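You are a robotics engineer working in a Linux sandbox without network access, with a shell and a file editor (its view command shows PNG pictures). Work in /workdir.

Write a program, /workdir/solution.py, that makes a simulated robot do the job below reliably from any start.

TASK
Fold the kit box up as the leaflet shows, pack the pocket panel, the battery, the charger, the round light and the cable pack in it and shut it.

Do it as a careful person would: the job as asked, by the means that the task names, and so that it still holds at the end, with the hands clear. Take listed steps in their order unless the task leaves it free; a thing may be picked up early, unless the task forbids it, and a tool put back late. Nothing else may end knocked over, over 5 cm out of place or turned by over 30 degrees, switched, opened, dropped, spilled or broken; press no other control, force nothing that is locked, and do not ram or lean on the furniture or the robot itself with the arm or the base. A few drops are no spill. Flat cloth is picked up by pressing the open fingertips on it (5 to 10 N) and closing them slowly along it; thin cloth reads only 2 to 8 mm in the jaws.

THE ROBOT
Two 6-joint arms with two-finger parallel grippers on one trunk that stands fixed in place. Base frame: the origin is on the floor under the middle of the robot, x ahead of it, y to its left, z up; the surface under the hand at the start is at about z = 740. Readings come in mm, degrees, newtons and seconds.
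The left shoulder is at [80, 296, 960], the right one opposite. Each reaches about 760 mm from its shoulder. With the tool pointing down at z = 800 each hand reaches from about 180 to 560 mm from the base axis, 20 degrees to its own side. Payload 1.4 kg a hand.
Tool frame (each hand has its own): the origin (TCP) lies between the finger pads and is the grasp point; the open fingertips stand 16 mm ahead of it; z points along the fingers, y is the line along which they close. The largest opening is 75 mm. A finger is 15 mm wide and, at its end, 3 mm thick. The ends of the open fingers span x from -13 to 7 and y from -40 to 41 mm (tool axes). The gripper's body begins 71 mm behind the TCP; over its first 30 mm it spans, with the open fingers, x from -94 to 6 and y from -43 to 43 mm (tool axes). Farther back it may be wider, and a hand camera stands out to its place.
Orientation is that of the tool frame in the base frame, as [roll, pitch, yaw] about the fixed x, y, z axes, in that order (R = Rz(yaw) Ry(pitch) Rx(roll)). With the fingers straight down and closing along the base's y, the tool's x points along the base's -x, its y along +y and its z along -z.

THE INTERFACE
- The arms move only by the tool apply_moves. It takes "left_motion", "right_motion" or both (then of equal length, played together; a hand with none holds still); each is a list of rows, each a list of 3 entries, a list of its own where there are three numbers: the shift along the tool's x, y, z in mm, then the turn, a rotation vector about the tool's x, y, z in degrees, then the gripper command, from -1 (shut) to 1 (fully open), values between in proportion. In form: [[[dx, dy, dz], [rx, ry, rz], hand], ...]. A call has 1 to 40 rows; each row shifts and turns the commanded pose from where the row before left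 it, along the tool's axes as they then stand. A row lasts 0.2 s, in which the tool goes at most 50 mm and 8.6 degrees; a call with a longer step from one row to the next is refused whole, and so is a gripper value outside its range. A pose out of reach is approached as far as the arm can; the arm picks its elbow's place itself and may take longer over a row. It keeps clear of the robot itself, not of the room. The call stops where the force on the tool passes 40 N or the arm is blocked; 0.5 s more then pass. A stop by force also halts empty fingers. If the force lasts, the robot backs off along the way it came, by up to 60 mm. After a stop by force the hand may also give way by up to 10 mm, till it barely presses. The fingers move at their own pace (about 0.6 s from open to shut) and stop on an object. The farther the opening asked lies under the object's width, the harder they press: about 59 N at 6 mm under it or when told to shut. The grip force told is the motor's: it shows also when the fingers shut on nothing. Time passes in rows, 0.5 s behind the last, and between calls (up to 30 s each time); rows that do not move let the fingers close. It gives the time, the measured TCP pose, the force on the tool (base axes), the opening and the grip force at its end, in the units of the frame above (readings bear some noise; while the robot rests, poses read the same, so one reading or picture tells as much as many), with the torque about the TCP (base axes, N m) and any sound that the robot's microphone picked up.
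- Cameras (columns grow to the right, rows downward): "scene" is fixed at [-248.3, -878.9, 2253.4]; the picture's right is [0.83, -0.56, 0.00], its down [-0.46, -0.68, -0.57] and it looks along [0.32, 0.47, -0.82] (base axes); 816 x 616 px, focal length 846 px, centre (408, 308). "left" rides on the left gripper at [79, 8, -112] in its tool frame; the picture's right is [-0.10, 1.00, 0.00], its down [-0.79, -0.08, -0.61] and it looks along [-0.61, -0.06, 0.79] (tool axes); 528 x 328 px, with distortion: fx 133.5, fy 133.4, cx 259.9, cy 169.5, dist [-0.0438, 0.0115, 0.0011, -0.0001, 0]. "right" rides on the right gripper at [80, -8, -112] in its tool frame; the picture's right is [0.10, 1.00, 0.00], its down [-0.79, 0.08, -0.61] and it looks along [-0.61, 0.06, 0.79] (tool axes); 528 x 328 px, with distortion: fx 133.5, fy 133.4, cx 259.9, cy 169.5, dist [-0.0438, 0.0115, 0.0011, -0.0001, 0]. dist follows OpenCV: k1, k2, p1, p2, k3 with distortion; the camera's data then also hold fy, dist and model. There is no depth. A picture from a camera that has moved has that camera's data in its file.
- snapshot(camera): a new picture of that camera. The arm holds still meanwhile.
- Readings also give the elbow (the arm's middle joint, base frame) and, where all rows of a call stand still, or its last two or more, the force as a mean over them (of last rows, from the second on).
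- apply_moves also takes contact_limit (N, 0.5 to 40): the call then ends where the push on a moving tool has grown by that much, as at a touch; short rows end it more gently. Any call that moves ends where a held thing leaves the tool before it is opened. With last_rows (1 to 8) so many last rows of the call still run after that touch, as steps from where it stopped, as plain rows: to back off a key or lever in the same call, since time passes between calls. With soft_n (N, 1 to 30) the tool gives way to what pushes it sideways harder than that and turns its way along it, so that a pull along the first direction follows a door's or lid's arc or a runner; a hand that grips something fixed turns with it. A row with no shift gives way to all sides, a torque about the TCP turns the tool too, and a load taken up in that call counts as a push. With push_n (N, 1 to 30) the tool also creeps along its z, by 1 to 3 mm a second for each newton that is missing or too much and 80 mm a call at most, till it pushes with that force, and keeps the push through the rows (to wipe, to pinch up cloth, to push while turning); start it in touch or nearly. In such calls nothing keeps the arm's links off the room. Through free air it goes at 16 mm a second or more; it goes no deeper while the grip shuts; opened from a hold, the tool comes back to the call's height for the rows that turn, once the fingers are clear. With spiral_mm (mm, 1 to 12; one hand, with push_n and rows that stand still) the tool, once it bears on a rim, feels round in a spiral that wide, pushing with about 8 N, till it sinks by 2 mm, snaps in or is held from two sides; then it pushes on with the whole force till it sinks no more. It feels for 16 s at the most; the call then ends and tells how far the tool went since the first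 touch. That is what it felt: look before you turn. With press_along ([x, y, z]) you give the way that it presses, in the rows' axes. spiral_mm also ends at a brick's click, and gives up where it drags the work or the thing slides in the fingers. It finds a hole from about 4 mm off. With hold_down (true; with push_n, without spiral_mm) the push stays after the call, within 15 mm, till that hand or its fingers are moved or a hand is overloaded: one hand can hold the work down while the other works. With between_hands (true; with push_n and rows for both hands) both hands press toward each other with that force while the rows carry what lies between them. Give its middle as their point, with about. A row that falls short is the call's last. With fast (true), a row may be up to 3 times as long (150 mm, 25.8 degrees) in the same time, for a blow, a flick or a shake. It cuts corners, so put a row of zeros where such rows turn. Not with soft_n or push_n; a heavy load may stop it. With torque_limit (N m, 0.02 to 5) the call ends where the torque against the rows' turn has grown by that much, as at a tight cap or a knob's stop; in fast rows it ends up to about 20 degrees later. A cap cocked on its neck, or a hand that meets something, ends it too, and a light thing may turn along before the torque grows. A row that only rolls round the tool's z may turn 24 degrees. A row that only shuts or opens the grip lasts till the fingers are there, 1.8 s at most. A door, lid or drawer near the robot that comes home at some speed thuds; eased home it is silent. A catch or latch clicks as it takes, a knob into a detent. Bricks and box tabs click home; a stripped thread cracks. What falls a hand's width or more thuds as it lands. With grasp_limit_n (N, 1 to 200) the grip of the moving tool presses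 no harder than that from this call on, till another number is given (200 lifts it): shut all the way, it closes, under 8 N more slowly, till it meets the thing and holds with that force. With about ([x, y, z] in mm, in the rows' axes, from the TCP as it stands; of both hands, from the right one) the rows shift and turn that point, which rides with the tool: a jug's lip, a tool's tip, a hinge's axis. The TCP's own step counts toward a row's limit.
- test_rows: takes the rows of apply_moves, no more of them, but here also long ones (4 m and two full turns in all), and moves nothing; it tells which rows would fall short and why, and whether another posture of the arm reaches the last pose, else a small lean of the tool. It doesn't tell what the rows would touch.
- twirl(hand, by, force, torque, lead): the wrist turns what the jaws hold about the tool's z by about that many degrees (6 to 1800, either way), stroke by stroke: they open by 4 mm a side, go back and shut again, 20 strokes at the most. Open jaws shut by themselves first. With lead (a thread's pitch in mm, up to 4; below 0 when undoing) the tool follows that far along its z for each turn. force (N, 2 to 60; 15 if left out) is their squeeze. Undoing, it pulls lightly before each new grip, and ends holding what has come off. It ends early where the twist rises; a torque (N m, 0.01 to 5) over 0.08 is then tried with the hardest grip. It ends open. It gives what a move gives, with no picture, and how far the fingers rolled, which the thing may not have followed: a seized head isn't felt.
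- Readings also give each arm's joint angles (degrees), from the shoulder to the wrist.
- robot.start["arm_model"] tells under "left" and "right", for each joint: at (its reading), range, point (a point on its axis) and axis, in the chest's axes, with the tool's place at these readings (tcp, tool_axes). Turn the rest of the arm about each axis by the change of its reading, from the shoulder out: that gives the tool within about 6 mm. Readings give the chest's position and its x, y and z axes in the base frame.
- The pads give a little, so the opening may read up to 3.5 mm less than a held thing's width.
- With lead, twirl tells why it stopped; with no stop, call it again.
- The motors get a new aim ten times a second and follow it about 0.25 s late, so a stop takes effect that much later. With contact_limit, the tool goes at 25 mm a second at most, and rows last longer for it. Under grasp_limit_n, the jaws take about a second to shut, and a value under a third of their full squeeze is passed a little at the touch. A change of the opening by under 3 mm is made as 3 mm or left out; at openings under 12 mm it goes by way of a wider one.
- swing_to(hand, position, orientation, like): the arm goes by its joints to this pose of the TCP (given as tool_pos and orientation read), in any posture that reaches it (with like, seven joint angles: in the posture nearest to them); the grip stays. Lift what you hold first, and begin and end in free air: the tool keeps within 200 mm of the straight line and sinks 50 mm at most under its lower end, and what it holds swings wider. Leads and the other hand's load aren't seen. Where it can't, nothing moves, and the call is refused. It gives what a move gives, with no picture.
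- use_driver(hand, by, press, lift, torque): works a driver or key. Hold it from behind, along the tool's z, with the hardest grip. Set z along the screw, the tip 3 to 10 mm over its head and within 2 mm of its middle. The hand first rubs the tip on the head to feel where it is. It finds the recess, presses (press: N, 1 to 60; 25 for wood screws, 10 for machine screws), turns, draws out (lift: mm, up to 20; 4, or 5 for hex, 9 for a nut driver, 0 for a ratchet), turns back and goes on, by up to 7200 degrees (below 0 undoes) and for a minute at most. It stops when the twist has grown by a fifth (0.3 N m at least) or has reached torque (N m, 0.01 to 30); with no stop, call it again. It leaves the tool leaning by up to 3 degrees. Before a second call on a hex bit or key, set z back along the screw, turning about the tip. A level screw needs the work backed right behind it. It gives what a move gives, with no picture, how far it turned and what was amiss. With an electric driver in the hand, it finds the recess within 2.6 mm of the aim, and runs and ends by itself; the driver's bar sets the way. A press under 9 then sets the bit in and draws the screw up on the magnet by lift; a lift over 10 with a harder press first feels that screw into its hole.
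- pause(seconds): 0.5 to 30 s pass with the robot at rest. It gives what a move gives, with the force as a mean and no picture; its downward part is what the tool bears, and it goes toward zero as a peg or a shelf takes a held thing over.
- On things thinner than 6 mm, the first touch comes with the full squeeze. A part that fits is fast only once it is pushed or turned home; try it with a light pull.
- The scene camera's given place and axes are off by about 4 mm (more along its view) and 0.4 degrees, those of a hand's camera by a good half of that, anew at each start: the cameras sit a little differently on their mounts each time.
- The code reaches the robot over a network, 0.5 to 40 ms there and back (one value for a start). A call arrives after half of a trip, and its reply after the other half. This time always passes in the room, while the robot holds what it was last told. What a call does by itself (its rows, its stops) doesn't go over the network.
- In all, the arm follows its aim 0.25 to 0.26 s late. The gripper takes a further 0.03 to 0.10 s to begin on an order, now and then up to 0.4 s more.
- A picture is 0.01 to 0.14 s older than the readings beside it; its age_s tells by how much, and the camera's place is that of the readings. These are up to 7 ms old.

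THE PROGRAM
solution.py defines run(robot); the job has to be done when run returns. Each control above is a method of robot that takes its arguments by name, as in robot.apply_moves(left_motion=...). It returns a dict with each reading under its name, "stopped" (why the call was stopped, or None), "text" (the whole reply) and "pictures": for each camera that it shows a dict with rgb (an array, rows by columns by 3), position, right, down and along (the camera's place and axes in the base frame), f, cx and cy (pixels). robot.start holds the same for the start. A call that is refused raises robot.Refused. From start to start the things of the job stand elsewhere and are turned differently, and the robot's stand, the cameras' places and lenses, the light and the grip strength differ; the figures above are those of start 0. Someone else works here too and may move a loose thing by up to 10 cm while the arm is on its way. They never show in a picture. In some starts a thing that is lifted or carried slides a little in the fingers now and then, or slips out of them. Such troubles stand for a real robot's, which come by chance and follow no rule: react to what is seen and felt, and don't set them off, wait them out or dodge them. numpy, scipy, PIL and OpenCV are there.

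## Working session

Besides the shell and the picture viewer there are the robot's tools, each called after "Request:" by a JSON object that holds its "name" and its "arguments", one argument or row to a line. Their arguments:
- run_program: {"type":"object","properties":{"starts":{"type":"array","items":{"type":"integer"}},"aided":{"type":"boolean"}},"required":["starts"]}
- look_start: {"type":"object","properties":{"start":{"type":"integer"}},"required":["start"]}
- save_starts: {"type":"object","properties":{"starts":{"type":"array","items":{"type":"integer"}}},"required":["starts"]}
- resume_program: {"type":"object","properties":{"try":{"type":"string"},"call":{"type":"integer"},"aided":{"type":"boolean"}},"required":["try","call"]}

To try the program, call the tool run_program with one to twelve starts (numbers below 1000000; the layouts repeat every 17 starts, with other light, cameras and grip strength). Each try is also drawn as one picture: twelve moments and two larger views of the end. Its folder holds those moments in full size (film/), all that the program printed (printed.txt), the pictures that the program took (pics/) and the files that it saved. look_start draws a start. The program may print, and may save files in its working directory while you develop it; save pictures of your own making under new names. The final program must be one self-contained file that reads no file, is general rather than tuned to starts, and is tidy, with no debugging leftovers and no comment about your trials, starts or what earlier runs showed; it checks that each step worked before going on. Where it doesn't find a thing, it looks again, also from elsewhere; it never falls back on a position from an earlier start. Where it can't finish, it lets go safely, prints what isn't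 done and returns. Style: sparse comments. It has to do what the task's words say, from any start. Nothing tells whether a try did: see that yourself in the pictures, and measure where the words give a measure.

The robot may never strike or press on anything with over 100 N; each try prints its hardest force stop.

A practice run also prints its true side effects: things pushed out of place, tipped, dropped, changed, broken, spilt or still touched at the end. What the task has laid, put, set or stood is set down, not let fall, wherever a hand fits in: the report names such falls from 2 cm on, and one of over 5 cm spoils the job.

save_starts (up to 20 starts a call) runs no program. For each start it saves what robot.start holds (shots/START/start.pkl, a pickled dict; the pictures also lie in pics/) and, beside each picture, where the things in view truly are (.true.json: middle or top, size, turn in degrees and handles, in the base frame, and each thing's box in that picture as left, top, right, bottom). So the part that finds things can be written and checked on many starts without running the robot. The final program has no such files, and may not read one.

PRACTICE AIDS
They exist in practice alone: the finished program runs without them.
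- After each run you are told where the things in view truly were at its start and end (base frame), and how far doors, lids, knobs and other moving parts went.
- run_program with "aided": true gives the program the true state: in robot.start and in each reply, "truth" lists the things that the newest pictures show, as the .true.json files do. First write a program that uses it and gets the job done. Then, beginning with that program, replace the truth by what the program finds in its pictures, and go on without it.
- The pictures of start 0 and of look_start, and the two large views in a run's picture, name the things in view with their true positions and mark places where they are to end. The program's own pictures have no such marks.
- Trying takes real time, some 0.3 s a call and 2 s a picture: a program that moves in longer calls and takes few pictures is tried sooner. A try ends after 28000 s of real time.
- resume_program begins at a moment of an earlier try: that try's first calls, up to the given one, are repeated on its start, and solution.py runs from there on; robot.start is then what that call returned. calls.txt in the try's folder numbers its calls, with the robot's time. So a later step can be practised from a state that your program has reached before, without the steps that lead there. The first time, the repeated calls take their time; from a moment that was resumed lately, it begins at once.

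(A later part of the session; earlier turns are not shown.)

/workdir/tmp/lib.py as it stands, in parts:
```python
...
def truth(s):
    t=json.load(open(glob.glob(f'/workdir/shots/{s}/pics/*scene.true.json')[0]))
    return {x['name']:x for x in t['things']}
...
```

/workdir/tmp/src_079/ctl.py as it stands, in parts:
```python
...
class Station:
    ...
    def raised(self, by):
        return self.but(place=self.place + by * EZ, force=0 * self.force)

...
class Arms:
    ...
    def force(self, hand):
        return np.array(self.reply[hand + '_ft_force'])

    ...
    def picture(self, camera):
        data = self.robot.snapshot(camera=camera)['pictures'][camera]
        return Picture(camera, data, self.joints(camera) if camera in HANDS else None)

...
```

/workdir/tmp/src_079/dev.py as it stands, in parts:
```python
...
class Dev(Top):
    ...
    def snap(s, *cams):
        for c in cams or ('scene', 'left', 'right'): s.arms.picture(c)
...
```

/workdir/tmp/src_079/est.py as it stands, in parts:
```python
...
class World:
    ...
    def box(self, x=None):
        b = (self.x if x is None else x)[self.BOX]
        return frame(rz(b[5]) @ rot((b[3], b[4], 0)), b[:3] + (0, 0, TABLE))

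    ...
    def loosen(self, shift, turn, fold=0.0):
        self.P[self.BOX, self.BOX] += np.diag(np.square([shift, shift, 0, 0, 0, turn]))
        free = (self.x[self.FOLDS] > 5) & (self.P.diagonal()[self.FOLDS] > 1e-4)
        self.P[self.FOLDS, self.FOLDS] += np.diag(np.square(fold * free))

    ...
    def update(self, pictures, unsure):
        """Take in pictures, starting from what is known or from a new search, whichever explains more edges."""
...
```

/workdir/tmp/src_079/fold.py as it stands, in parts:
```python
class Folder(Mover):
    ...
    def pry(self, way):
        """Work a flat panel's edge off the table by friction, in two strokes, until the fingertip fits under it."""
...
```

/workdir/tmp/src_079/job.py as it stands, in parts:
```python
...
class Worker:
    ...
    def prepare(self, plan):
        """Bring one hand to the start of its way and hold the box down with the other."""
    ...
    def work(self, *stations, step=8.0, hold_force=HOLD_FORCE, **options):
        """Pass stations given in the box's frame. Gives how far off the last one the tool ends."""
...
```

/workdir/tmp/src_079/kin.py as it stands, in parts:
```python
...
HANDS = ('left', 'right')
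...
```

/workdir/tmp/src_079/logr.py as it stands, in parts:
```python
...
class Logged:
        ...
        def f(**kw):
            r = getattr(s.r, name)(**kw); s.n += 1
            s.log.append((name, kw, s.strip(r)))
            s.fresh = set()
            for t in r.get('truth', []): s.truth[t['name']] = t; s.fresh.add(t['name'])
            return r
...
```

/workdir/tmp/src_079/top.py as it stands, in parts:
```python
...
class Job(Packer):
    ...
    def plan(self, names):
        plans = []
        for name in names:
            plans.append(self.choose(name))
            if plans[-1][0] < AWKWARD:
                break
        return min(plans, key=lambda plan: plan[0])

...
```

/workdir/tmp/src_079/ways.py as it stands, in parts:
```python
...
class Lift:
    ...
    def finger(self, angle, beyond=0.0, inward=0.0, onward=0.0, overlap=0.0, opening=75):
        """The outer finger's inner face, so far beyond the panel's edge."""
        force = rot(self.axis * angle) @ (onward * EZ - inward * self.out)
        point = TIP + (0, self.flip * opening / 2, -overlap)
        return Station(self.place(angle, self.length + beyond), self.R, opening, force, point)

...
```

```bash
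cd /workdir && cat exp/pry.py; cat src/dev.py src/logr.py; cat sum.sh sh3.sh; cat mk.py
```

```text
def main(d):
    way = d.prepare(d.plan(['side-'])); finger = way.finger
    floor = d.work(*map(way.above, (12, 4, 0)), finger(0, 3, 0, -8), step=14)[2]
    for bias in (0, .6, 1.2, 1.8, 2.4, -1):
        out = []
        for kind in range(3):
          for rep in range(2):
            way.floor = floor + bias
            d.work(*[finger(2, 5)] * 2)
            start = [[*[finger(0, 3, 0, -4)] * 2, finger(0, 2, 2, -2), finger(0, 0, 9, -1.5), finger(0, 0, 9, -1)],
                     [*[finger(0, 3, 0, -8)] * 2, finger(0, 2, 4, -5), finger(0, 0, 9, -5), finger(0, 0, 9, -3), finger(0, 0, 9, -1)],
                     [*[finger(0, 3, 0, -9)] * 2, finger(0, 0, 10, -9), finger(0, 0, 10, -6), finger(0, 0, 10, -3), finger(0, 0, 9, -1)]][kind]
            m = d.work(*start, *[way.pry(a, 9) for a in (2, 5, 8)])
            slip = m @ way.out < -12
            out.append('SLIP' if slip else '%.1f' % d.r.truth['kit box right side']['now'])
            if slip: d.work(finger(0, 0, 3).raised(15), finger(0, 6).raised(15))
            else: d.work(way.pry(5.6, 8), finger(4, 0, 6), finger(2, 0, 1))
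            out[-1] += '/%.1f' % d.r.truth['kit box right side']['now']
        print(bias, *out, d.r.state()[:20])


import base64, zlib, traceback
def _note(j, tag, *more, est=False):
    r = j.arms.robot; a = j.arms; w = j.world; extra = ''
    if est:
        extra = f"| est {w.x[World.BOX][[0, 1, 5]]} " + ' '.join(f"{n}={w.fold(n):.0f}~{np.sqrt(w.P[68 + i, 68 + i]):.0f}" for i, n in enumerate(CREASES) if abs(w.fold(n)) > 1.5)
    elif j.hand: extra = f"F {a.force(j.hand) @ w.box()[:3, :3]} w{a.width(j.hand):.0f}"
    print(f"{a.reply['clock']:.0f}s", tag, *more, r.state(), extra, *[f'[{k}]' for k in ('click', 'thud', 'crack') if k in a.reply['text']])
Worker.note = _note
Top = globals().get('Job', globals().get('Packer', Folder))
class Dev(Top):
    def __init__(s, robot):
        super().__init__(robot); s.r = robot; s.marks = {}
        if STATE:
            d = pickle.loads(zlib.decompress(base64.b64decode(STATE)))
            un = lambda v: Station(**v['ST']) if isinstance(v, dict) and 'ST' in v else v
            s.world.x, s.world.P, s.arms.command, s.arms.opening, s.arms.settled, robot.n = d[:6]
            if len(s.world.x) == 83: s.world.x = np.delete(s.world.x, 68); s.world.P = np.delete(np.delete(s.world.P, 68, 0), 68, 1)
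            s.arms.station = {h: un(v) for h, v in d[6].items()}; s.world.table_edge = MAP[d[7]['table_top']][:, 0].min()
            vars(s).update({k: un(v) for k, v in d[7].items()})
    def mark(s, name):
        en = lambda v: {'ST': vars(v)} if isinstance(v, Station) else v
        d = (s.world.x, s.world.P, s.arms.command, s.arms.opening, s.arms.settled, s.r.n, {h: en(v) for h, v in s.arms.station.items()},
             {k: en(v) for k, v in vars(s).items() if k not in ('world', 'arms', 'r', 'marks')})
        s.marks[name] = (s.r.n, base64.b64encode(zlib.compress(pickle.dumps(d))).decode())
        print('MARK', name, s.r.n)
    def survey(s):
        if s.table_top is None: super().survey()
    def truebox(s):
        b = s.r.truth['kit box']; return np.array([*b['centre'][:2], 0, 0, 0, wrap(b['yaw'] + 180)])
    def truecal(s):
        w = s.world
        s.travel(REST)
        w.reset(World.BOX, s.truebox(), [.3, .3, 0, 0, 0, .3])
        s.look('scene')
        c = apply(w.box(), (0, -75, 0))
        for side, pitch, roll, z in [(0, 0, 0, 130), (25, -20, 80, 90), (0, -30, -80, 90), (30, 10, -60, 60), (-15, 0, 70, 60), (0, -35, 0, 60)]:
            goals = {}
            for h in HANDS:
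                k = SIDE[h]; p = c + w.box()[:3, 1] * np.sign(w.box()[1, 1]) * k * 170 + (0, 0, z)
                q = ik(h, frame(rz(atan2d(p[1] - 300 * k, p[0] - 60)) @ ry(pitch) @ rx(-k * side) @ rz(-k * roll) @ DOWN, p))
                if slack(q) > 5: goals[h] = q
            if goals: s.travel(goals); print([w.absorb(s.arms.picture(h)) for h in goals], end=' ')
        s.mark('cal')
    def snap(s, *cams):
        for c in cams or ('scene', 'left', 'right'): s.arms.picture(c)
def run(robot):
    import sys; keep = sys.stdout; sys.stdout = open('out.txt', 'w')
    robot = Logged(robot); d = Dev(robot)
    try: main(d)
    except Failed as e: print('FAILED', e, [f.name for f in traceback.extract_tb(e.__traceback__)][2:])
    except Exception: print(traceback.format_exc()[-700:])
    finally: robot.save(); pickle.dump(d.marks, open('marks.pkl', 'wb')); sys.stdout.close(); sys.stdout = keep


import pickle, time
np.set_printoptions(precision=1, suppress=True, linewidth=200)
wrap = lambda a: (a + 180) % 360 - 180
class Logged:
    def __init__(s, robot):
        s.r = robot; s.start = robot.start; s.Refused = robot.Refused
        s.log = [('start', {}, s.strip(robot.start))]; s.n = 0; s.t0 = time.time()
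        s.truth = {t['name']: t for t in robot.start.get('truth', [])}; s.fresh = set(s.truth)
    def strip(s, r):
        r = dict(r); r['pictures'] = {k: {a: b for a, b in v.items() if a != 'rgb'} for k, v in r.get('pictures', {}).items()}
        return r
    def __getattr__(s, name):
        def f(**kw):
            r = getattr(s.r, name)(**kw); s.n += 1
            s.log.append((name, kw, s.strip(r)))
            s.fresh = set()
            for t in r.get('truth', []): s.truth[t['name']] = t; s.fresh.add(t['name'])
            return r
        return f
    def save(s):
        pickle.dump(s.log, open('log.pkl', 'wb')); print('real', round(time.time() - s.t0), 'cpu', round(time.process_time()))
    def state(s):
        if not s.truth: return ''
        b = s.truth['kit box']
        return f"#{s.n} b{b['centre'][0]:.0f},{b['centre'][1]:.0f},{wrap(b['yaw'] + 180):.0f}{' TILT%d' % b['tilt'] if b['tilt'] else ''} " + ' '.join(''.join(w[0] for w in n.split()[2:]).replace('bw','BW').replace('fw','FW') + f"={s.truth[n]['now']:.0f}" for n in sorted(s.truth) if 'now' in s.truth[n] and s.changed(n))
    def item(s, n):
        t = s.truth.get(n) if n in s.fresh else None
        return f"true {t['centre']} {t['yaw']}{' TILT%d' % t['tilt'] if t['tilt'] else ''}" if t else ''
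    told = {}
    def changed(s, n):
        if abs(s.truth[n]['now'] - s.told.get(n, 0)) < 1.3: return False
        s.told[n] = s.truth[n]['now']; return True
for d in runs/$1*; do echo "== ${d#runs/}"; grep -E "MARK|Trying|FAILED|PLACE|real|Error|REGAIN|route|!!|DRAG|Not done" $d/out.txt | sed -E 's/.*MARK //; s/stopped in row [0-9]+ //; s/; the commanded pose.*//; s/the held thing left the tool/LOST/; s/Trying again, as/TRY/; s/ +/ /g; s/ -?0\.( -?0\.)+//; s/\.([] ])/\1/g' | tr '\n' ';' | cut -c1-${2:-900}; echo; done
# sh3.sh run from to [width]
sed -n "/$2/,/$3/p" runs/$1/out.txt | grep -v -E "s held |MARK" | sed -E 's/\| est \[[^]]*\]/|/; s/(front|top|inner|side.|.ear.)=(8|9)[0-9]~[0-9]+ ?//g; s/ +/ /g; s/\[ /[/g; s/\.([] ])/\1/g; s/ \]/]/g' | cut -c1-${4:-150}
import sys,pickle,glob,os
# mk.py exp.py [run mark]
st=None
if len(sys.argv)>2:
    f=glob.glob(f'runs/{sys.argv[2]}*/marks.pkl')[0]
    n,st=pickle.load(open(f,'rb'))[sys.argv[3]];print('resume',os.path.dirname(f),'at call',n)
parts=[f for f in ['kin','box','est','see','ctl','plan','ways','job','move','fold','pack','top','logr','dev'] if os.path.exists(f'src/{f}.py')]
s=''.join(open(f'src/{f}.py').read() for f in parts)+f'\nSTATE={st!r}\n'+open(sys.argv[1]).read()
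compile(s,'solution.py','exec');open('solution.py','w').write(s)
```

```bash
cd /workdir && for r in runs/079*; do echo == $r; grep -E "PLAN (side|flap .* \[)| down | edge | seat |slipped" $r/out.txt | sed -E 's/ +/ /g; s/#[0-9]+ b\S+//; s/ w75//; s/cost.*//' | awk '/PLAN/{printf "\n"} {printf "%s | ", $0}' | sed -E 's/[0-9]+s //g; s/\[ /[/g' | cut -c1-330; done; cat src/ctl.py
```

```text
== runs/079_start120

PLAN side- left [-101.5 0. ] flip 1 lean 0  | down 0.8  F [3.2 -0.1 11.1] | edge [-0.8 4.1 -0.4]  rs=15 F [-9.5 -0.5 -0.6] | seat [1.4 -0.1 0.2]  rs=0 F [1.7 0.2 -1.2] | edge [53.4 -4. 7.6]  rs=4 F [2. -0.4 -0.6] | Trying again, as the finger slipped over the edge. | 
PLAN side- left [-101.5 35. ] flip 1 lean 0  | down 0.6  F [-0.5 -0.3 7.8] | edge [0.6 3.4 0.7]  rs=21 F [-14.4 2.4 -3.5] | seat [-1. -1.2 0.5]  rs=7 F [1.7 0.5 -1.1] | edge [3.2 4.7 -0.5]  rs=36 F [-12.7 1.8 1.3] | seat [-1.4 -0.5 1.7]  rs=15 F [1.6 -0. -1.4] | edge [-0.1 0.5 0.7]  rs=45 F [-7.9 -0.4 0.6] | 
PLAN side+ left [101.5 0. ] flip -1 lean 0  | down 1.1  F [-2.6 0.9 8.5] | edge [1.7 -1.5 -1. ]  ls=14 F [12.3 0.4 -1.6] | seat [1.6 -1.4 3.6]  ls=1 F [-2.7 -0.3 0.2] | edge [0.8 -0.7 0.4]  ls=28 F [13.3 -0.2 0.6] | seat [2.2 -0.9 3.2]  ls=11 F [-4.8 1.1 1.8] | edge [4.5 -1.9 2.2]  ls=40 F [11.8 -0.9 -0.7] | down -0.3  F [3.8 2.
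PLAN flap right [0. -317.7] flip -1 lean 0  | down 0.4  F [-1.8 -0.7 4.7] | edge [9.1 41.9 7.1]  F [0.7 0.8 -0.8] | Trying again, as the finger slipped over the edge. | 
PLAN flap right [25. -317.7] flip -1 lean 0  | down -0.1  F [1.9 0.8 6.8] | edge [4.6 30.4 2.4]  F [1.1 1.5 -2.2] | Trying again, as the finger slipped over the edge. | 
PLAN flap right [50. -317.7] flip -1 lean 0  | down -0.2  F [1.6 0.3 8.1] | edge [2.3 -1.3 0.6]  lf=18 F [-1.4 -13.7 -2. ] | seat [-1.2 -0.9 0.8]  lf=4 F [2.1 0.6 -1. ] | edge [4.4 1.8 1. ]  lf=35 F [0.8 -12.6 2.5] | seat [-0.2 -0.4 0.9]  lf=14 F [-0.8 -0.3 0. ] | edge [0.5 0. 0.8]  l=18 F [0.1 -1.9 -1.5] | 
PLAN flap right flip -1 lean -30 skew 0 last 116  | 
== runs/079_start121

PLAN side+ left [101.5 70. ] flip 1 lean -12  | down 1.2  F [1.8 -2.3 11.1] w74 | edge [0.3 -0.7 -1.5]  ls=13 F [11. 1.6 -2.7] | seat [-1.1 -0.4 -0.2]  ls=1 F [1.2 -1.9 0.6] | edge [0.5 -0.6 -1.7]  ls=26 F [15.6 -1.6 -0.3] | seat [-0.5 0. 0.5]  ls=9 F [-3.4 1.7 0.9] | edge [3.2 2.2 -1. ]  ls=37 F [8.8 -1.2 0.5] | 
PLAN side- right [-101.5 -70. ] flip -1 lean 0  | down -0.7  F [2.1 0.2 7.9] | edge [-0.7 -5. -0.9]  rs=15 F [-11.6 -1.6 -2.9] | seat [-0.6 0.3 1.1]  rs=0 F [1.3 -0.2 0.2] | edge [69.6 8.4 14.8]  rs=2 F [2.1 0.4 -0.8] | Trying again, as the finger slipped over the edge. | 
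PLAN side- right [-101.5 -70. ] flip -1 lean 0  | down -0.6  F [2.1 -0. 7.5] | edge [-0.3 -5.3 0.3]  rs=18 F [-12.5 -2.6 -3.3] | seat [-2.5 -0.3 -0.1]  rs=5 F [1.9 0.5 -0.8] | edge [1.5 -7. -1.4]  rs=32 F [-12.5 -3.4 1.6] | seat [-2.5 -0.6 -1.2]  rs=13 F [1.6 0.5 -0.2] | edge [-1.1 -1. 1.4]  rs=43 F [-9.2 -1.3 -0.7] | down 0.4  
PLAN flap right [0. -317.7] flip -1 lean 0  | down -2.0  F [-0.8 -0.1 8.1] | edge [-0.7 -1.2 -1.2]  lf=14 F [0.3 -12.5 -2.7] | seat [0.6 3.6 -0.5]  lf=0 F [-0. 0.1 -0. ] | edge [2.5 42.5 0. ]  F [0.7 -0.6 -1.2] | Trying again, as the finger slipped over the edge. | 
PLAN flap right [25. -317.7] flip -1 lean 0  | down -1.6  F [-2. -0.1 5.5] | edge [1.4 -1.6 -1.5]  lf=13 F [1.5 -12.2 -2.9] | seat [0.2 3.4 -0.4]  lf=0 F [-0.5 -0.4 0.6] | edge [2.1 42. -0.6]  F [-0.1 -0.1 -0.2] | Trying again, as the finger slipped over the edge. | 
PLAN flap right [-25. -317.7] flip -1 lean 0  | down -1.7  F [0.6 -1.2 4.3] | edge [1.8 -1.9 -1.1]  lf=15 F [3.3 -11.3 -3.3] | seat [-0.6 1. -1.2]  lf=3 F [1.1 -0. -1.4] | edge [1.5 -0.9 -1.7]  lf=29 F [-0.5 -12.7 0.2] | seat [-1.5 1.1 -0.9]  lf=11 F [0.2 -0.1 0.2] | edge [-1.5 0.8 -1.9]  l=20 F [0.1 -0.8 -1.6] | 
PLAN flap right flip -1 lean -30 skew 0 last 116  | 
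== runs/079_start122

PLAN side+ left [101.5 70. ] flip -1 lean -12  | down 0.1  F [3.2 -0.6 8.9] | edge [1.8 -0.7 -0. ]  ls=15 F [14.1 -0.3 -2.6] | seat [3.4 -1.4 3.1]  ls=2 F [-5.2 0.7 0.3] | edge [1.4 1.4 -2. ]  ls=27 F [10.7 1.6 -0.5] | seat [1.7 0.5 -0. ]  ls=10 F [-3.7 -0. 0.3] | edge [3.9 0.7 -0.1]  ls=40 F [10. 1.4 -0.2] | 
PLAN side- right [-101.5 0. ] flip 1 lean -12  | down 2.1  F [0.3 1.9 14.8] w74 | edge [0.3 -6.6 -3.2]  rs=12 F [-9.7 0.3 -2.7] | seat [-1.2 -2.3 -2.3]  rs=1 F [0.6 1.7 -0.7] w74 | edge [0.3 -9.6 -3. ]  rs=25 F [-10.1 0.6 -1.9] | seat [-2.2 -0.5 -0.7]  rs=9 F [-0.1 -3.7 0.1] w74 | edge [-4.4 -0.1 -2. ]  rs=35 F [-8.3 -0.3 -0.5] 
PLAN flap right [-25. -317.7] flip -1 lean 0  | down 0.8  F [0.7 -1.4 4.5] w74 | edge [3.4 -1. 1.5]  lf=18 F [0.5 -12.7 -1.8] | seat [-1.3 -2.4 0.8]  lf=3 F [1.9 0.4 -1. ] | edge [4.1 0.7 0.5]  lf=33 F [0.4 -12.2 1.6] | seat [-2.6 -3.8 0.2]  lf=13 F [-0.9 0.1 0.5] | edge [-2.7 1.1 1.3]  l=22 F [2.3 -0.4 -2.1] | 
PLAN flap right flip -1 lean -30 skew 0 last 116  | 
== runs/079_start123

PLAN side- left [-101.5 35. ] flip -1 lean 0  | down -0.9  F [-1.8 1.4 9.5] | edge [-1. -0.3 -1.2]  rs=14 F [-12.1 0.6 -2.9] | seat [1.4 1.7 0.6]  rs=0 F [-0.7 1.4 -0.9] | edge [49.3 -10. 3.4]  F [-0.6 2. 0.4] | Trying again, as the finger slipped over the edge. | 
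PLAN side- left [-101.5 70. ] flip -1 lean 0  | down -0.1  F [0.5 -1.7 8.2] | edge [-1. 0.7 0.1]  rs=16 F [-11.4 1.4 -2.8] | seat [1.6 1.3 0.7]  rs=0 F [0.7 -1.6 -2.1] | edge [0.8 -0.4 0.2]  rs=28 F [-12.1 1.4 -1. ] | seat [0.9 3. -0.2]  rs=7 F [0.7 -0.6 -1.4] | edge [-5.9 -0.4 -0.3]  rs=34 F [-9. -0.5 -0.8] | 
PLAN side+ left [101.5 70. ] flip -1 lean 0  | down -0.8  F [-0.1 -0.5 10.2] | edge [1.3 1.8 -1.1]  ls=14 F [11.5 0.6 -2.9] | seat [3.3 1.7 2.9]  ls=1 F [-3.5 -0. 0.7] | edge [1.6 4.3 -1.5]  ls=26 F [14.2 -0.4 -0.9] | seat [1.7 3.1 0.5]  ls=9 F [-2.1 0.4 -0.1] | edge [5.2 2. -0.3]  ls=37 F [9.5 0.7 -0.3] | down -0.4  F [0.3 0. 7
PLAN flap right [-25. -317.7] flip -1 lean 0  | down 1.1  F [0.2 -0.1 6.3] | edge [3.3 -1.4 2.3]  lf=17 F [-0.1 -11.1 1.8] | seat [-1.1 -3.3 3.6]  lf=2 F [-0.5 0.3 0.4] | edge [5. -0.5 1. ]  lf=32 F [0.9 -10.6 -1.3] | seat [-0.3 -4.3 3.2]  lf=12 F [0.2 0.3 -0.9] | edge [-3.3 -0.3 1.1]  l=21 lf=16 F [0.2 -0.8 -2.4] | 
PLAN flap right flip -1 lean -30 skew 0 last 116  | 
== runs/079_start124

PLAN side+ left [101.5 70. ] flip 1 lean 0  | down -1.0  F [-3.8 1.6 9.9] | edge [-61.3 16.8 2.4]  F [-4.3 2.7 0.5] | Trying again, as the finger slipped over the edge. | 
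PLAN side+ left [101.5 70. ] flip 1 lean -12  | down -0.1  F [2.3 -0.5 9.6] | edge [0.2 1.7 -1.3]  ls=13 F [16.6 -0.5 -3.3] | seat [0.3 0.8 1.7]  ls=1 F [-2.9 1.2 0.7] | edge [0.2 1.6 -0.5]  ls=27 F [13.8 -0.7 -0.6] | seat [0.3 -0.8 0.9]  ls=10 F [-1.4 1.4 -1.1] | edge [3.3 1.8 0.1]  ls=39 F [8.5 0.3 -0.7] | 
PLAN side- right [-101.5 35. ] flip 1 lean 0  | down -0.6  F [0.8 5. 6.4] | edge [0.1 -1.2 -1.5]  rs=15 F [-12.8 -2.8 -1.8] | seat [-0.3 -0.6 -0.2]  rs=-0 F [0.9 6.4 0. ] | edge [47.2 -0.3 1.8]  F [-0.9 -4. -0.1] | Trying again, as the finger slipped over the edge. | 
PLAN side- right [-101.5 35. ] flip 1 lean 0  | down -1.0  F [0.1 0.4 6.7] | edge [36.4 -0.4 1.6]  F [0.6 0.6 -1.9] | Trying again, as the finger slipped over the edge. | 
PLAN side- right [-101.5 35. ] flip 1 lean -12  | down 0.2  F [-0.8 2.7 8.4] | edge [0.2 -2.8 -0.1]  rs=16 F [-11.8 -1.4 -3.2] | seat [0.4 -2.4 0.5]  rs=2 F [0.4 1.6 -0.6] | edge [0.8 -6.6 -0.3]  rs=30 F [-11.3 0.9 -0.1] | seat [1.3 -2. -0.3]  rs=12 F [0.7 0.3 -0.8] | edge [-1.9 -1.6 1.2]  rs=42 F [-7. -5.8 -0.2] | down -1.0  F 
PLAN flap right [-25. -317.7] flip -1 lean 0  | down -1.6  F [2. 1. 13.3] w74 | edge [-0.9 -1.5 -3.1]  lf=12 F [0.9 -12.6 -0.5] | seat [-0.3 1.6 -1.7]  lf=1 F [-1.6 -0.3 0.1] w74 | edge [1.5 -2. -3.1]  lf=25 F [1.9 -11.4 -0.9] | seat [-2.7 -1.6 -2.7]  lf=9 F [1.5 1.6 -0.7] w74 | 
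PLAN flap right [0. -317.7] flip -1 lean 0  | down -1.6  F [-0.7 -0.7 10.7] w74 | edge [-0.3 0.9 -2.1]  lf=22 F [2.1 -11.2 -0.8] | seat [-2.6 -0.1 -3. ]  lf=9 F [0.5 0.5 -0.3] w74 | edge [-1. 1.2 -2.9]  lf=33 F [-0.6 -11.3 1.3] | seat [-3. -1.3 -3.6]  lf=13 F [2.2 1. -0.6] w74 | edge [-1.6 -2.3 -3.4]  l=20 F [1. -0.9 -1.3] | 
PLAN flap right flip -1 lean -30 skew 0 last 116  | 
== runs/079_start127

PLAN side- right [-101.5 0. ] flip 1 lean 0  | down 0.1  F [-0.8 -2. 7.7] | edge [1.9 -5.5 1.2]  rs=15 F [-9.9 5.2 -3.3] | seat [0.6 -0.5 0.1]  rs=-0 F [0.3 2.2 0.2] | edge [46.9 1.3 3. ]  F [0.5 -0.2 -0.6] | Trying again, as the finger slipped over the edge. | 
PLAN side- right [-101.5 -35. ] flip 1 lean 0  | down 0.6  F [-0.5 -1.8 9.5] | edge [1.5 -2.2 0. ]  rs=14 F [-9.8 2.5 -2.8] | seat [1.6 -1. 0.2]  rs=0 F [0.1 0.4 -0.8] | edge [44.4 2.6 1.4]  F [0.5 0.9 -0.9] | Trying again, as the finger slipped over the edge. | 
PLAN side+ left [101.5 70. ] flip -1 lean -12  | down 1.3  F [0.5 0.1 11.3] | edge [1. -2. -2.5]  ls=13 F [15.4 0.5 -2.4] | seat [-0.8 -1.3 0. ]  ls=1 F [0.1 0.6 -0.4] | edge [1.8 0.2 -3. ]  ls=25 F [14.8 0.1 -0.9] | seat [-2.2 0.7 -1. ]  ls=9 F [5.9 -0.4 -1.7] | edge [5.5 1.6 -2.2]  ls=36 F [8.4 1.1 -0.1] | 
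PLAN side- right [-101.5 0. ] flip 1 lean 0  | down 1.1  F [0.4 2.7 10. ] | edge [2.8 -4.6 -0.4]  rs=16 F [-11.5 -1. -2.7] | seat [0. -0.6 -0.9]  rs=4 F [0.1 2. -0.2] | edge [5.6 -2.2 -1.1]  rs=31 F [-10.9 -1.6 -0.3] | seat [1. -0.4 0.5]  rs=12 F [1.2 1. -0.2] | edge [-1. 1.4 -3.4]  rs=38 F [-5.8 0.8 -0.9] | down -0.3  F [1.5 0.
PLAN flap right [-50. -317.7] flip -1 lean 0  | down 1.5  F [2.8 1. 18.7] w74 | edge [2.5 -2.4 -1.1]  lf=14 F [2.4 -13. -2.7] | seat [3.3 1.7 0.1]  lf=1 F [1.1 0.6 -0.9] | edge [6. -2. 0.4]  lf=29 F [0.8 -12.3 0.6] | seat [1.4 1.1 -0.7]  lf=11 F [0.4 -0.3 -0.4] | edge [-0.7 1.1 -1.2]  l=25 F [0.7 -1. -1.5] | 
PLAN flap right flip -1 lean -30 skew 0 last 116  | 


class Failed(Exception):
    pass


# Degrees that a joint yields for one N m: in its motor, and unread behind it.
GIVE = np.degrees(1 / np.array([300, 350, 300, 13, 13, 10.0]))
FLEX = np.array([0.03, 0.03, 0.05, 0.35, 0.8, 0.8])
TIP = np.array([0, 0, 16.0])


class Station:
    """Where a point of the tool stands, how the tool is turned and opened, and the force that the point exerts."""

    def __init__(self, place, R, opening, force=(0, 0, 0), point=TIP):
        self.place, self.R, self.opening, self.force, self.point = (
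            np.asarray(v, float) for v in (place, R, opening, force, point))

    def pose(self):
        return frame(self.R, self.place - (self.R @ self.point[..., None])[..., 0])

    def but(self, **changes):
        return Station(**{**vars(self), **changes})

    def within(self, T):
        return self.but(place=apply(T, self.place), R=T[:3, :3] @ self.R, force=self.force @ T[:3, :3].T)

    def raised(self, by):
        return self.but(place=self.place + by * EZ, force=0 * self.force)

    def toward(self, goal, t):
        mixed = {key: value + (vars(goal)[key] - value) * t for key, value in vars(self).items()}
        return Station(**mixed).but(R=self.R @ rot(rotvec(self.R.T @ goal.R) * t))


def stack(stations):
    return Station(**{key: [vars(s)[key] for s in stations] for key in vars(stations[0])})


def postures(world, hand, station):
    """The joints as they stand at a station, and as they must be commanded for its force."""
    q = world.joints_for(hand, station.pose())
    T, points, axes = chain(hand, q)
    at = T[..., :3, 3] + (T[..., :3, :3] @ station.point[..., None])[..., 0]
    torques = (np.cross(at[..., None, :] - points, station.force[..., None, :]) * axes).sum(-1) / 1000
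    return q, q + torques * (GIVE + FLEX)


class Arms:
    """Moves the tools to true poses, by way of the world's picture of the arms' errors."""

    def __init__(self, robot, world):
        self.robot, self.world, self.reply = robot, world, robot.start
        self.command = {h: read_pose(self.reply, h) for h in HANDS}
        self.opening = {h: min(75.0, self.width(h)) for h in HANDS}
        self.settled = {h: 1 for h in HANDS}
        self.station = {h: None for h in HANDS}
        self.heard, self.rows_sent = '', 0

    def joints(self, hand):
        q = ik(hand, read_pose(self.reply, hand))
        return q - FLEX / GIVE * (self.commanded(hand) - q)

    def commanded(self, hand):
        return ik(hand, self.command[hand])

    def pose(self, hand):
        return self.world.tool(hand, self.joints(hand))

    def aim(self, hand):
        if self.station[hand]:
            return self.station[hand]
        T = self.world.tool(hand, self.commanded(hand))
        return Station(apply(T, TIP), T[:3, :3], self.opening[hand])

    def miss(self, hand):
        """How far the working point stands from its station."""
        aim = self.aim(hand)
        return apply(self.pose(hand), aim.point) - aim.place

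    def force(self, hand):
        return np.array(self.reply[hand + '_ft_force'])

    def width(self, hand):
        return self.reply[hand + '_grip_width']

    def picture(self, camera):
        data = self.robot.snapshot(camera=camera)['pictures'][camera]
        return Picture(camera, data, self.joints(camera) if camera in HANDS else None)

    def wait(self, seconds):
        self.reply = self.robot.pause(seconds=seconds)
        self.heard += self.reply.get('heard') or ''

    def play(self, tracks, free=False, **options):
        """tracks: for each hand, a commanded pose and an opening for each row. True if all rows ran."""
        count = len(next(iter(tracks.values())))
        size = int(np.ceil(count / np.ceil(count / 40)))
        for first in range(0, count, size):
            motions, self.rows_sent, before = {}, first, dict(self.command)
            for hand, track in tracks.items():
                rows = motions[hand + '_motion'] = []
                for T, opening in track[first:first + size]:
                    D, grip = inv(self.command[hand]) @ T, float(np.clip(opening / 37.5 - 1, -1, 1))
                    rows.append([D[:3, 3].tolist(), rotvec(D[:3, :3]).tolist(), grip])
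                    self.command[hand], self.opening[hand] = T, float(opening)
                self.station[hand] = None
            try:
                self.reply = self.robot.apply_moves(**motions, **options)
            except self.robot.Refused as refusal:
                self.command = before
                print('!! refused', refusal)  # DEV
                raise Failed('a move was refused') from refusal
            self.heard += self.reply.get('heard') or ''
            self.robot.log[-1][2]['cmd'] = dict(self.command)  # DEV
            short = [h for h in HANDS if any(key.startswith(h + ' hand out of reach') for key in self.reply)]
            if short or self.reply['stopped']:
                print('!!', self.robot.n, self.reply['stopped'], [v for k, v in self.reply.items() if 'out of reach' in k])  # DEV
                for hand in tracks if self.reply['stopped'] else short:
                    self.command[hand], self.settled[hand] = read_pose(self.reply, hand), 1
                return False
        for hand in tracks if free else ():
            self.settled[hand] = min(self.settled[hand] + 1, 8)
            self.command[hand] = between(self.command[hand], read_pose(self.reply, hand), 1 / self.settled[hand])
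        return True

    def move(self, paths, step=12.0, yielding=False, **options):
        """paths: for each hand, as many stations to pass on straight lines.

        Card that yields between the fingers reads as a lost grip; with yielding, the move then goes on.
        """
        rows = {h: [self.aim(h)] for h in paths}
        for goals in zip(*paths.values()):
            starts, count = [rows[h][-1] for h in paths], 1
            for start, goal in zip(starts, goals):
                shift, turn = gap(start.pose(), goal.pose())
                change = np.linalg.norm(goal.force - start.force)
                count = max(count, np.ceil(shift / step), np.ceil(max(turn / 8, shift / 40) + change / 5))
            for hand, start, goal in zip(paths, starts, goals):
                rows[hand] += [start.toward(goal, t / count) for t in np.arange(1, count + 1)]
        tracks = {}
        for hand in paths:
            stations = stack(rows[hand][1:])
            q = postures(self.world, hand, stations)[1]
            if slack(q).min() < -1:
                print('reach', hand, q[slack(q).argmin()], stations.place[slack(q).argmin()])  # DEV
                raise Failed(f'the {hand} hand does not reach')
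            tracks[hand] = list(zip(fk(hand, q), stations.opening))
        if self.play(tracks, **options):
            self.station.update({h: paths[h][-1] for h in paths})
            return True
        if yielding and (stop := re.search(r'row (\d+).*left the tool', self.reply['stopped'] or '')):
            rest = {h: rows[h][self.rows_sent + int(stop[1]) + 1:] or rows[h][-1:] for h in paths}
            return self.move(rest, step, yielding, **options)
        return False

    def swing(self, routes, openings, pace):
        """Through free air, along these finely spaced joint angles; pace: the millimetres of a row at each of them."""
        shifts = [np.linalg.norm(np.diff(fk(h, q)[:, :3, 3], axis=0), axis=1) for h, q in routes.items()]
        turns = [np.linalg.norm(np.diff(q, axis=0), axis=1) * 3.3 for q in routes.values()]
        clock = np.r_[0, np.cumsum(np.max(shifts + turns, 0) / pace[1:] + 1e-6)]
        count = int(clock[-1] + 3)
        speed = np.minimum(np.minimum(np.arange(count), np.arange(count)[::-1]) + 1, 3)
        times = np.cumsum(speed) / speed.sum() * clock[-1]
        tracks = {h: [(T, openings[h]) for T in fk(h, interp1d(clock, q, axis=0)(times))] for h, q in routes.items()}
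        return self.play(tracks, free=True, fast=True)
```

```bash
cd /workdir && cat > exp/pry2.py <<'EOF'
def main(d):
    way = d.prepare(d.plan(['side+', 'side-'])); finger = way.finger
    name = 'kit box right side' if way.name == 'side-' else 'kit box left side'
    def say(tag):
        b = d.r.truth['kit box']
        print(tag, d.lm, 'F', d.arms.force(d.hand) @ d.world.box()[:3, :3], 'angle', d.r.truth[name]['now'], 'box', b['centre'], b['yaw'], b['tilt'])
    way.floor = d.work(*map(way.above, (12, 4, 0)), finger(0, 3, 0, -8), step=14)[2]; say('down')
    biting = [finger(0, 3, 0, -9)] * 2 + [finger(0, 0, 10, -down) for down in (9, 6, 3, 1)]
    d.work(*biting, *[way.pry(angle, way.BITE) for angle in (2, 5, 8, 12, 16)]); say('edge')
    rest = 4.5
    d.work(way.pry(0.7 * 16, 8), finger(rest + 2, 0, 6), finger(rest, 0, 1), *[finger(rest, 5)] * 2); say('seat')
    d.snap(d.hand)
    for i, s in enumerate(biting + [way.pry(angle, way.BITE) for angle in (2, 5, 8, 12, 16)]):
        d.work(s); say(i)
        if i in (1, 3): d.snap(d.hand)
        if d.lm @ way.out < -12: break
EOF
grep -E "PLACE|PLAN|MARK" runs/079_start127/out.txt | head -4; python3 mk.py exp/pry2.py 079_start127 cal
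```

```text
blank 0.78 364.0 76.0 -12 0 13 leaflet 0.8 628.0 48.0 14 pocke 1.11 batte 0.92 charg 0.83 round 0.62 cable 0.88 MARK cal 20
PLAN side- right [-101.5    0. ] flip 1 lean 0 cost 3.8 [ 0.   0.1 15.  60.  60. ]
PLAN side- right [-101.5  -35. ] flip 1 lean 0 cost 3.8 [ 0.8  1.  30.  60.  30. ]
PLAN side+ left [101.5  70. ] flip -1 lean -12 cost 4.4 [  3.6   0.2  15.  -60.   30. ]
resume runs/079_start127 at call 20
```

Request:
{"name": "resume_program", "arguments": {
  "try": "079_start127",
  "call": 20,
  "aided": true
}}

```text
start 127: the program ran to its end; ended at 50 s after 21 calls; force stops 0; side effects: kb box is still touched; picture: runs/080_start127/film.png
truly, at the start (base frame, mm): kit box middle [371.0, 74.0, 741.0], turned 168.0 degrees; pocket panel middle [553.0, -254.0, 748.0], turned 26.0 degrees; kit box inside top [371.0, 72.0, 743.0], turned 168.0 degrees; battery middle [244.0, -333.0, 749.0], turned -162.0 degrees; charger middle [391.0, 332.0, 749.0], turned 163.0 degrees; round light middle [312.0, 352.0, 749.0], turned 153.0 degrees; cable pack middle [539.0, 414.0, 749.0], turned 32.0 degrees; kit box right front ear middle [271.0, 216.0, 741.0], turned to -0.0 degrees (shut 90.0, open 0.0); kit box lid flap middle [300.0, -258.0, 741.0], turned to 0.0 degrees (shut 90.0, open 0.0); kit box inner wall middle [409.0, 247.0, 741.0], turned to -0.0 degrees (shut 90.0, open 0.0); kit box wall top middle [403.0, 218.0, 741.0], turned to -0.0 degrees (shut 90.0, open 0.0); kit box front wall middle [396.0, 189.0, 741.0], turned to -0.0 degrees (shut 90.0, open 0.0); kit box right side middle [246.0, 101.0, 741.0], turned to 0.0 degrees (shut 90.0, open 0.0); kit box left lid wing middle [437.0, -181.0, 741.0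], turned to 0.0 degrees (shut 90.0, open 0.0); kit box lid middle [322.0, -152.0, 741.0], turned to 0.0 degrees (shut 90.0, open 0.0); kit box left front ear middle [521.0, 161.0, 741.0], turned to -0.0 degrees (shut 90.0, open 0.0)
truly, at the end (base frame, mm): kit box middle [376.0, 69.0, 741.0], turned 171.0 degrees; pocket panel middle [553.0, -254.0, 748.0], turned 26.0 degrees; kit box inside top [375.0, 67.0, 743.0], turned 171.0 degrees; battery middle [244.0, -333.0, 749.0], turned -162.0 degrees; charger middle [391.0, 332.0, 749.0], turned 163.0 degrees; round light middle [312.0, 352.0, 749.0], turned 153.0 degrees; cable pack middle [539.0, 414.0, 749.0], turned 32.0 degrees; kit box right side middle [249.0, 89.0, 741.0], turned to -0.0 degrees (shut 90.0, open 0.0); kit box front wall middle [394.0, 186.0, 742.0], turned to 0.0 degrees (shut 90.0, open 0.0); kit box left front ear middle [521.0, 165.0, 742.0], turned to 0.0 degrees (shut 90.0, open 0.0); kit box left side middle [502.0, 49.0, 741.0], turned to 0.0 degrees (shut 90.0, open 0.0); kit box wall top middle [399.0, 215.0, 742.0], turned to -0.0 degrees (shut 90.0, open 0.0); kit box right front ear middle [268.0, 205.0, 742.0], turned to 0.0 degrees (shut 90.0, open 0.0); kit box inner wall middle [404.0, 244.0, 742.0], turned to -0.0 degrees (shut 90.0, open 0.0); kit box right back ear middle [231.0, -27.0, 742.0], turned to 0.0 degrees (shut 90.0, open 0.0); kit box back wall middle [357.0, -48.0, 742.0], turned to 0.0 degrees (shut 90.0, open 0.0)
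truly, parts that move: kit box right front ear turns from 90 (shut) to 0 (open) degrees: -0 at the start, -0 to -0 on the way, 0 at the end; kit box lid flap turns from 90 (shut) to 0 (open) degrees: 0 at the start, 0 to 0 on the way, 0 at the end; kit box inner wall turns from 90 (shut) to 0 (open) degrees: -0 at the start, -0 to -0 on the way, -0 at the end; kit box wall top turns from 90 (shut) to 0 (open) degrees: -0 at the start, -0 to -0 on the way, -0 at the end; kit box front wall turns from 90 (shut) to 0 (open) degrees: -0 at the start, -0 to -0 on the way, 0 at the end; kit box right side turns from 90 (shut) to 0 (open) degrees: 0 at the start, 0 to 14.7 on the way, -0 at the end; kit box left lid wing turns from 90 (shut) to 0 (open) degrees: 0 at the start, 0 to 0 on the way, 0 at the end; kit box lid turns from 90 (shut) to 0 (open) degrees: 0 at the start, 0 to 0 on the way, 0 at the end
```

```bash
cd /workdir && cat runs/080_start127/out.txt; ls runs/080_start127/pics
```

```text
PLAN side- right [-101.5    0. ] flip 1 lean 0 cost 3.8 [ 0.   0.1 15.  60.  60. ]
30s look [140, 147] #23 b371,74,-12  | est [373.9  75.9 -12.1] 
33s hold [1.1 1.2 0.7] #24 b371,74,-12  F [ 0.4 -2.8  0.6] w75
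down [-2.1  0.2  1. ] F [-0.3  2.8  9.6] angle -0.0 box [371.0, 74.0, 741.0] 168.0 0
edge [ 2.2 -5.7 -0.7] F [-9.7 -1.3 -3.4] angle 14.7 box [374.0, 71.0, 741.0] 169.0 0
seat [ 0.5 -0.1  0.2] F [ 0.2 -4.4 -0.1] angle -0.0 box [374.0, 71.0, 741.0] 169.0 0
0 [0.5 2.2 0.1] F [0.2 0.9 8.2] angle -0.0 box [374.0, 71.0, 741.0] 169.0 0
1 [0.5 2.3 0.1] F [0.3 1.1 9.1] angle -0.0 box [374.0, 71.0, 741.0] 169.0 0
2 [2.5 1.7 0. ] F [-10.2  -2.5   9.2] angle -0.0 box [374.0, 71.0, 741.0] 169.0 0
3 [2.3 1.9 0.2] F [-9.2  3.3  7. ] angle -0.0 box [374.0, 71.0, 741.0] 169.0 0
4 [ 2.3  1.6 -0.2] F [-11.1  -4.4   3.7] angle -0.0 box [374.0, 71.0, 741.0] 169.0 0
5 [ 2.5  1.7 -0.1] F [-10.3  -2.1   1.6] angle 0.0 box [374.0, 71.0, 741.0] 169.0 0
6 [ 2.8  0.6 -0.3] F [-10.9  -0.7  -2.2] angle 1.3 box [374.0, 71.0, 741.0] 170.0 0
7 [ 2.8  0.8 -1.2] F [-10.    0.8  -2.1] angle 3.2 box [374.0, 71.0, 741.0] 170.0 0
8 [ 3.4 -1.4  0.4] F [-11.8  -4.7  -0.9] angle 8.1 box [375.0, 70.0, 741.0] 170.0 0
9 [ 3.7 -2.1 -0.5] F [-9.8 -1.4 -3.1] angle 10.5 box [375.0, 70.0, 741.0] 170.0 0
10 [43.3  0.2  3.5] F [-0.7 -4.7  0.8] angle -0.0 box [376.0, 69.0, 741.0] 171.0 0
real 48 cpu 9
024_scene.json
024_scene.png
027_left.json
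027_left.png
028_right.json
028_right.png
034_right.json
034_right.png
037_right.json
037_right.png
041_right.json
041_right.png
```

```bash
cd /workdir && cat > exp/pry2.py <<'EOF'
def main(d):
    way = d.prepare(d.plan(['side+', 'side-'])); finger = way.finger
    name = 'kit box right side' if way.name == 'side-' else 'kit box left side'
    way.floor = d.work(*map(way.above, (12, 4, 0)), finger(0, 3, 0, -8), step=14)[2]
    for bite in (9, 11, 13, 15, 11, 13, 15, 17):
        biting = [finger(0, 3, 0, -9)] * 2 + [finger(0, 0, min(10, bite), -down) for down in (9, 6, 3, 1)]
        d.work(*biting, *[way.pry(angle, bite) for angle in (2, 5, 8, 12, 14)])
        out = []
        for k in range(5):
            slip = d.lm @ way.out < -14
            out.append('SLIP' if slip else '%.1f(%.1f,%.1f)' % (d.r.truth[name]['now'], d.lm[0], d.lm[2]))
            if slip: break
            d.work(*[way.pry(14, bite)] * 3)
        if d.lm @ way.out < -14: d.work(finger(0, 0, 3).raised(15), finger(0, 6).raised(15), finger(2, 6))
        else: d.work(way.pry(10, 8), finger(6, 0, 6), finger(4, 0, 1), *[finger(4, 5)] * 2)
        b = d.r.truth['kit box']
        print(bite, *out, '->', d.r.truth[name]['now'], b['centre'], b['yaw'])
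        d.world.loosen(3, 1); d.world.update([d.arms.picture(h) for h in HANDS], ())
EOF
python3 mk.py exp/pry2.py 079_start127 cal; grep -n "CARD" src/box.py | head -3
```

```text
resume runs/079_start127 at call 20
4:CARD = 3.0
36:        panels[name] = (parent, point and np.array([*point, CARD / 2]), axis, outline)
74:RIMS = {name: np.insert(np.vstack(np.linspace(outline, np.roll(outline, -1, 0), 10, False, axis=1)), 2, CARD / 2, 1)
```

Request:
{"name": "resume_program", "arguments": {
  "try": "079_start127",
  "call": 20,
  "aided": true
}}

```text
start 127: the program ran to its end; ended at 127 s after 72 calls; force stops 0; side effects: kb box is still touched; picture: runs/081_start127/film.png
truly, at the start (base frame, mm): kit box middle [371.0, 74.0, 741.0], turned 168.0 degrees; pocket panel middle [553.0, -254.0, 748.0], turned 26.0 degrees; kit box inside top [371.0, 72.0, 743.0], turned 168.0 degrees; battery middle [244.0, -333.0, 749.0], turned -162.0 degrees; charger middle [391.0, 332.0, 749.0], turned 163.0 degrees; round light middle [312.0, 352.0, 749.0], turned 153.0 degrees; cable pack middle [539.0, 414.0, 749.0], turned 32.0 degrees; kit box right front ear middle [271.0, 216.0, 741.0], turned to -0.0 degrees (shut 90.0, open 0.0); kit box lid flap middle [300.0, -258.0, 741.0], turned to 0.0 degrees (shut 90.0, open 0.0); kit box inner wall middle [409.0, 247.0, 741.0], turned to -0.0 degrees (shut 90.0, open 0.0); kit box wall top middle [403.0, 218.0, 741.0], turned to -0.0 degrees (shut 90.0, open 0.0); kit box front wall middle [396.0, 189.0, 741.0], turned to -0.0 degrees (shut 90.0, open 0.0); kit box right side middle [246.0, 101.0, 741.0], turned to 0.0 degrees (shut 90.0, open 0.0); kit box left lid wing middle [437.0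, -181.0, 741.0], turned to 0.0 degrees (shut 90.0, open 0.0); kit box lid middle [322.0, -152.0, 741.0], turned to 0.0 degrees (shut 90.0, open 0.0); kit box left front ear middle [521.0, 161.0, 741.0], turned to -0.0 degrees (shut 90.0, open 0.0)
truly, at the end (base frame, mm): kit box middle [403.0, 53.0, 741.0], turned -172.0 degrees; pocket panel middle [601.0, -256.0, 748.0], turned -12.0 degrees; kit box inside top [403.0, 51.0, 743.0], turned -172.0 degrees; battery middle [244.0, -333.0, 749.0], turned -162.0 degrees; charger middle [391.0, 332.0, 749.0], turned 163.0 degrees; round light middle [312.0, 352.0, 749.0], turned 153.0 degrees; cable pack middle [539.0, 414.0, 749.0], turned 32.0 degrees; kit box right side middle [276.0, 36.0, 741.0], turned to -0.0 degrees (shut 90.0, open 0.0); kit box front wall middle [387.0, 170.0, 741.0], turned to 0.0 degrees (shut 90.0, open 0.0); kit box left front ear middle [514.0, 186.0, 742.0], turned to 0.0 degrees (shut 90.0, open 0.0); kit box left side middle [530.0, 70.0, 742.0], turned to 0.1 degrees (shut 90.0, open 0.0); kit box wall top middle [383.0, 200.0, 742.0], turned to -0.0 degrees (shut 90.0, open 0.0); kit box right front ear middle [260.0, 153.0, 742.0], turned to 0.0 degrees (shut 90.0, open 0.0); kit box inner wall middle [380.0, 229.0, 742.0], turned to -0.0 degrees (shut 90.0, open 0.0); kit box right back ear middle [291.0, -80.0, 742.0], turned to 0.0 degrees (shut 90.0, open 0.0); kit box back wall middle [418.0, -64.0, 742.0], turned to 0.0 degrees (shut 90.0, open 0.0)
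truly, parts that move: kit box right front ear turns from 90 (shut) to 0 (open) degrees: -0 at the start, -0 to -0 on the way, 0 at the end; kit box lid flap turns from 90 (shut) to 0 (open) degrees: 0 at the start, 0 to 0 on the way, 0 at the end; kit box inner wall turns from 90 (shut) to 0 (open) degrees: -0 at the start, -0 to -0 on the way, -0 at the end; kit box wall top turns from 90 (shut) to 0 (open) degrees: -0 at the start, -0 to -0 on the way, -0 at the end; kit box front wall turns from 90 (shut) to 0 (open) degrees: -0 at the start, -0 to -0 on the way, 0 at the end; kit box right side turns from 90 (shut) to 0 (open) degrees: 0 at the start, 0 to 13.7 on the way, -0 at the end; kit box left lid wing turns from 90 (shut) to 0 (open) degrees: 0 at the start, 0 to 0 on the way, 0 at the end; kit box lid turns from 90 (shut) to 0 (open) degrees: 0 at the start, 0 to 0 on the way, 0 at the end
```

```bash
cd /workdir && cat runs/081_start127/out.txt
```

```text
PLAN side- right [-101.5    0. ] flip 1 lean 0 cost 3.8 [ 0.   0.1 15.  60.  60. ]
30s look [137, 146] #23 b371,74,-12  | est [373.8  75.8 -12.1] 
34s hold [1.  0.8 0.4] #24 b371,74,-12  F [ 0.7 -1.3  0.7] w75
9 11.9(0.2,-1.3) 11.9(0.2,-1.3) 11.9(0.4,-1.2) 11.9(0.4,-1.0) 11.9(0.4,-1.1) -> -0.0 [372.0, 73.0, 741.0] 168.0
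11 11.9(2.4,-1.1) 12.1(2.5,-1.1) 12.2(2.6,-1.0) 12.3(3.0,-0.9) 12.4(3.0,-0.8) -> 0.0 [375.0, 70.0, 741.0] 171.0
13 12.5(3.9,-1.1) 12.5(3.9,-1.1) 12.6(3.9,-1.1) 12.6(3.9,-1.0) 12.7(4.1,-1.0) -> -0.0 [379.0, 66.0, 741.0] 173.0
15 12.9(5.0,-0.3) 13.0(5.0,-0.4) 13.0(5.0,-0.3) 13.1(5.1,-0.3) 13.2(5.2,-0.2) -> -0.0 [384.0, 63.0, 741.0] 177.0
11 SLIP -> -0.0 [387.0, 60.0, 741.0] 179.0
13 12.8(3.6,0.0) 12.8(3.7,-0.1) 12.8(3.7,-0.1) 12.8(3.7,0.0) 12.8(3.8,0.0) -> 0.0 [391.0, 58.0, 741.0] -179.0
15 13.3(3.6,0.3) 13.4(3.7,0.3) 13.5(3.7,0.4) 13.6(3.9,0.5) 13.6(3.9,0.5) -> -0.0 [396.0, 55.0, 741.0] -176.0
17 13.1(4.9,-0.0) 13.2(5.0,-0.0) 13.3(5.0,0.1) 13.4(5.1,0.2) 13.5(5.2,0.2) -> -0.0 [403.0, 53.0, 741.0] -172.0
real 194 cpu 17
```

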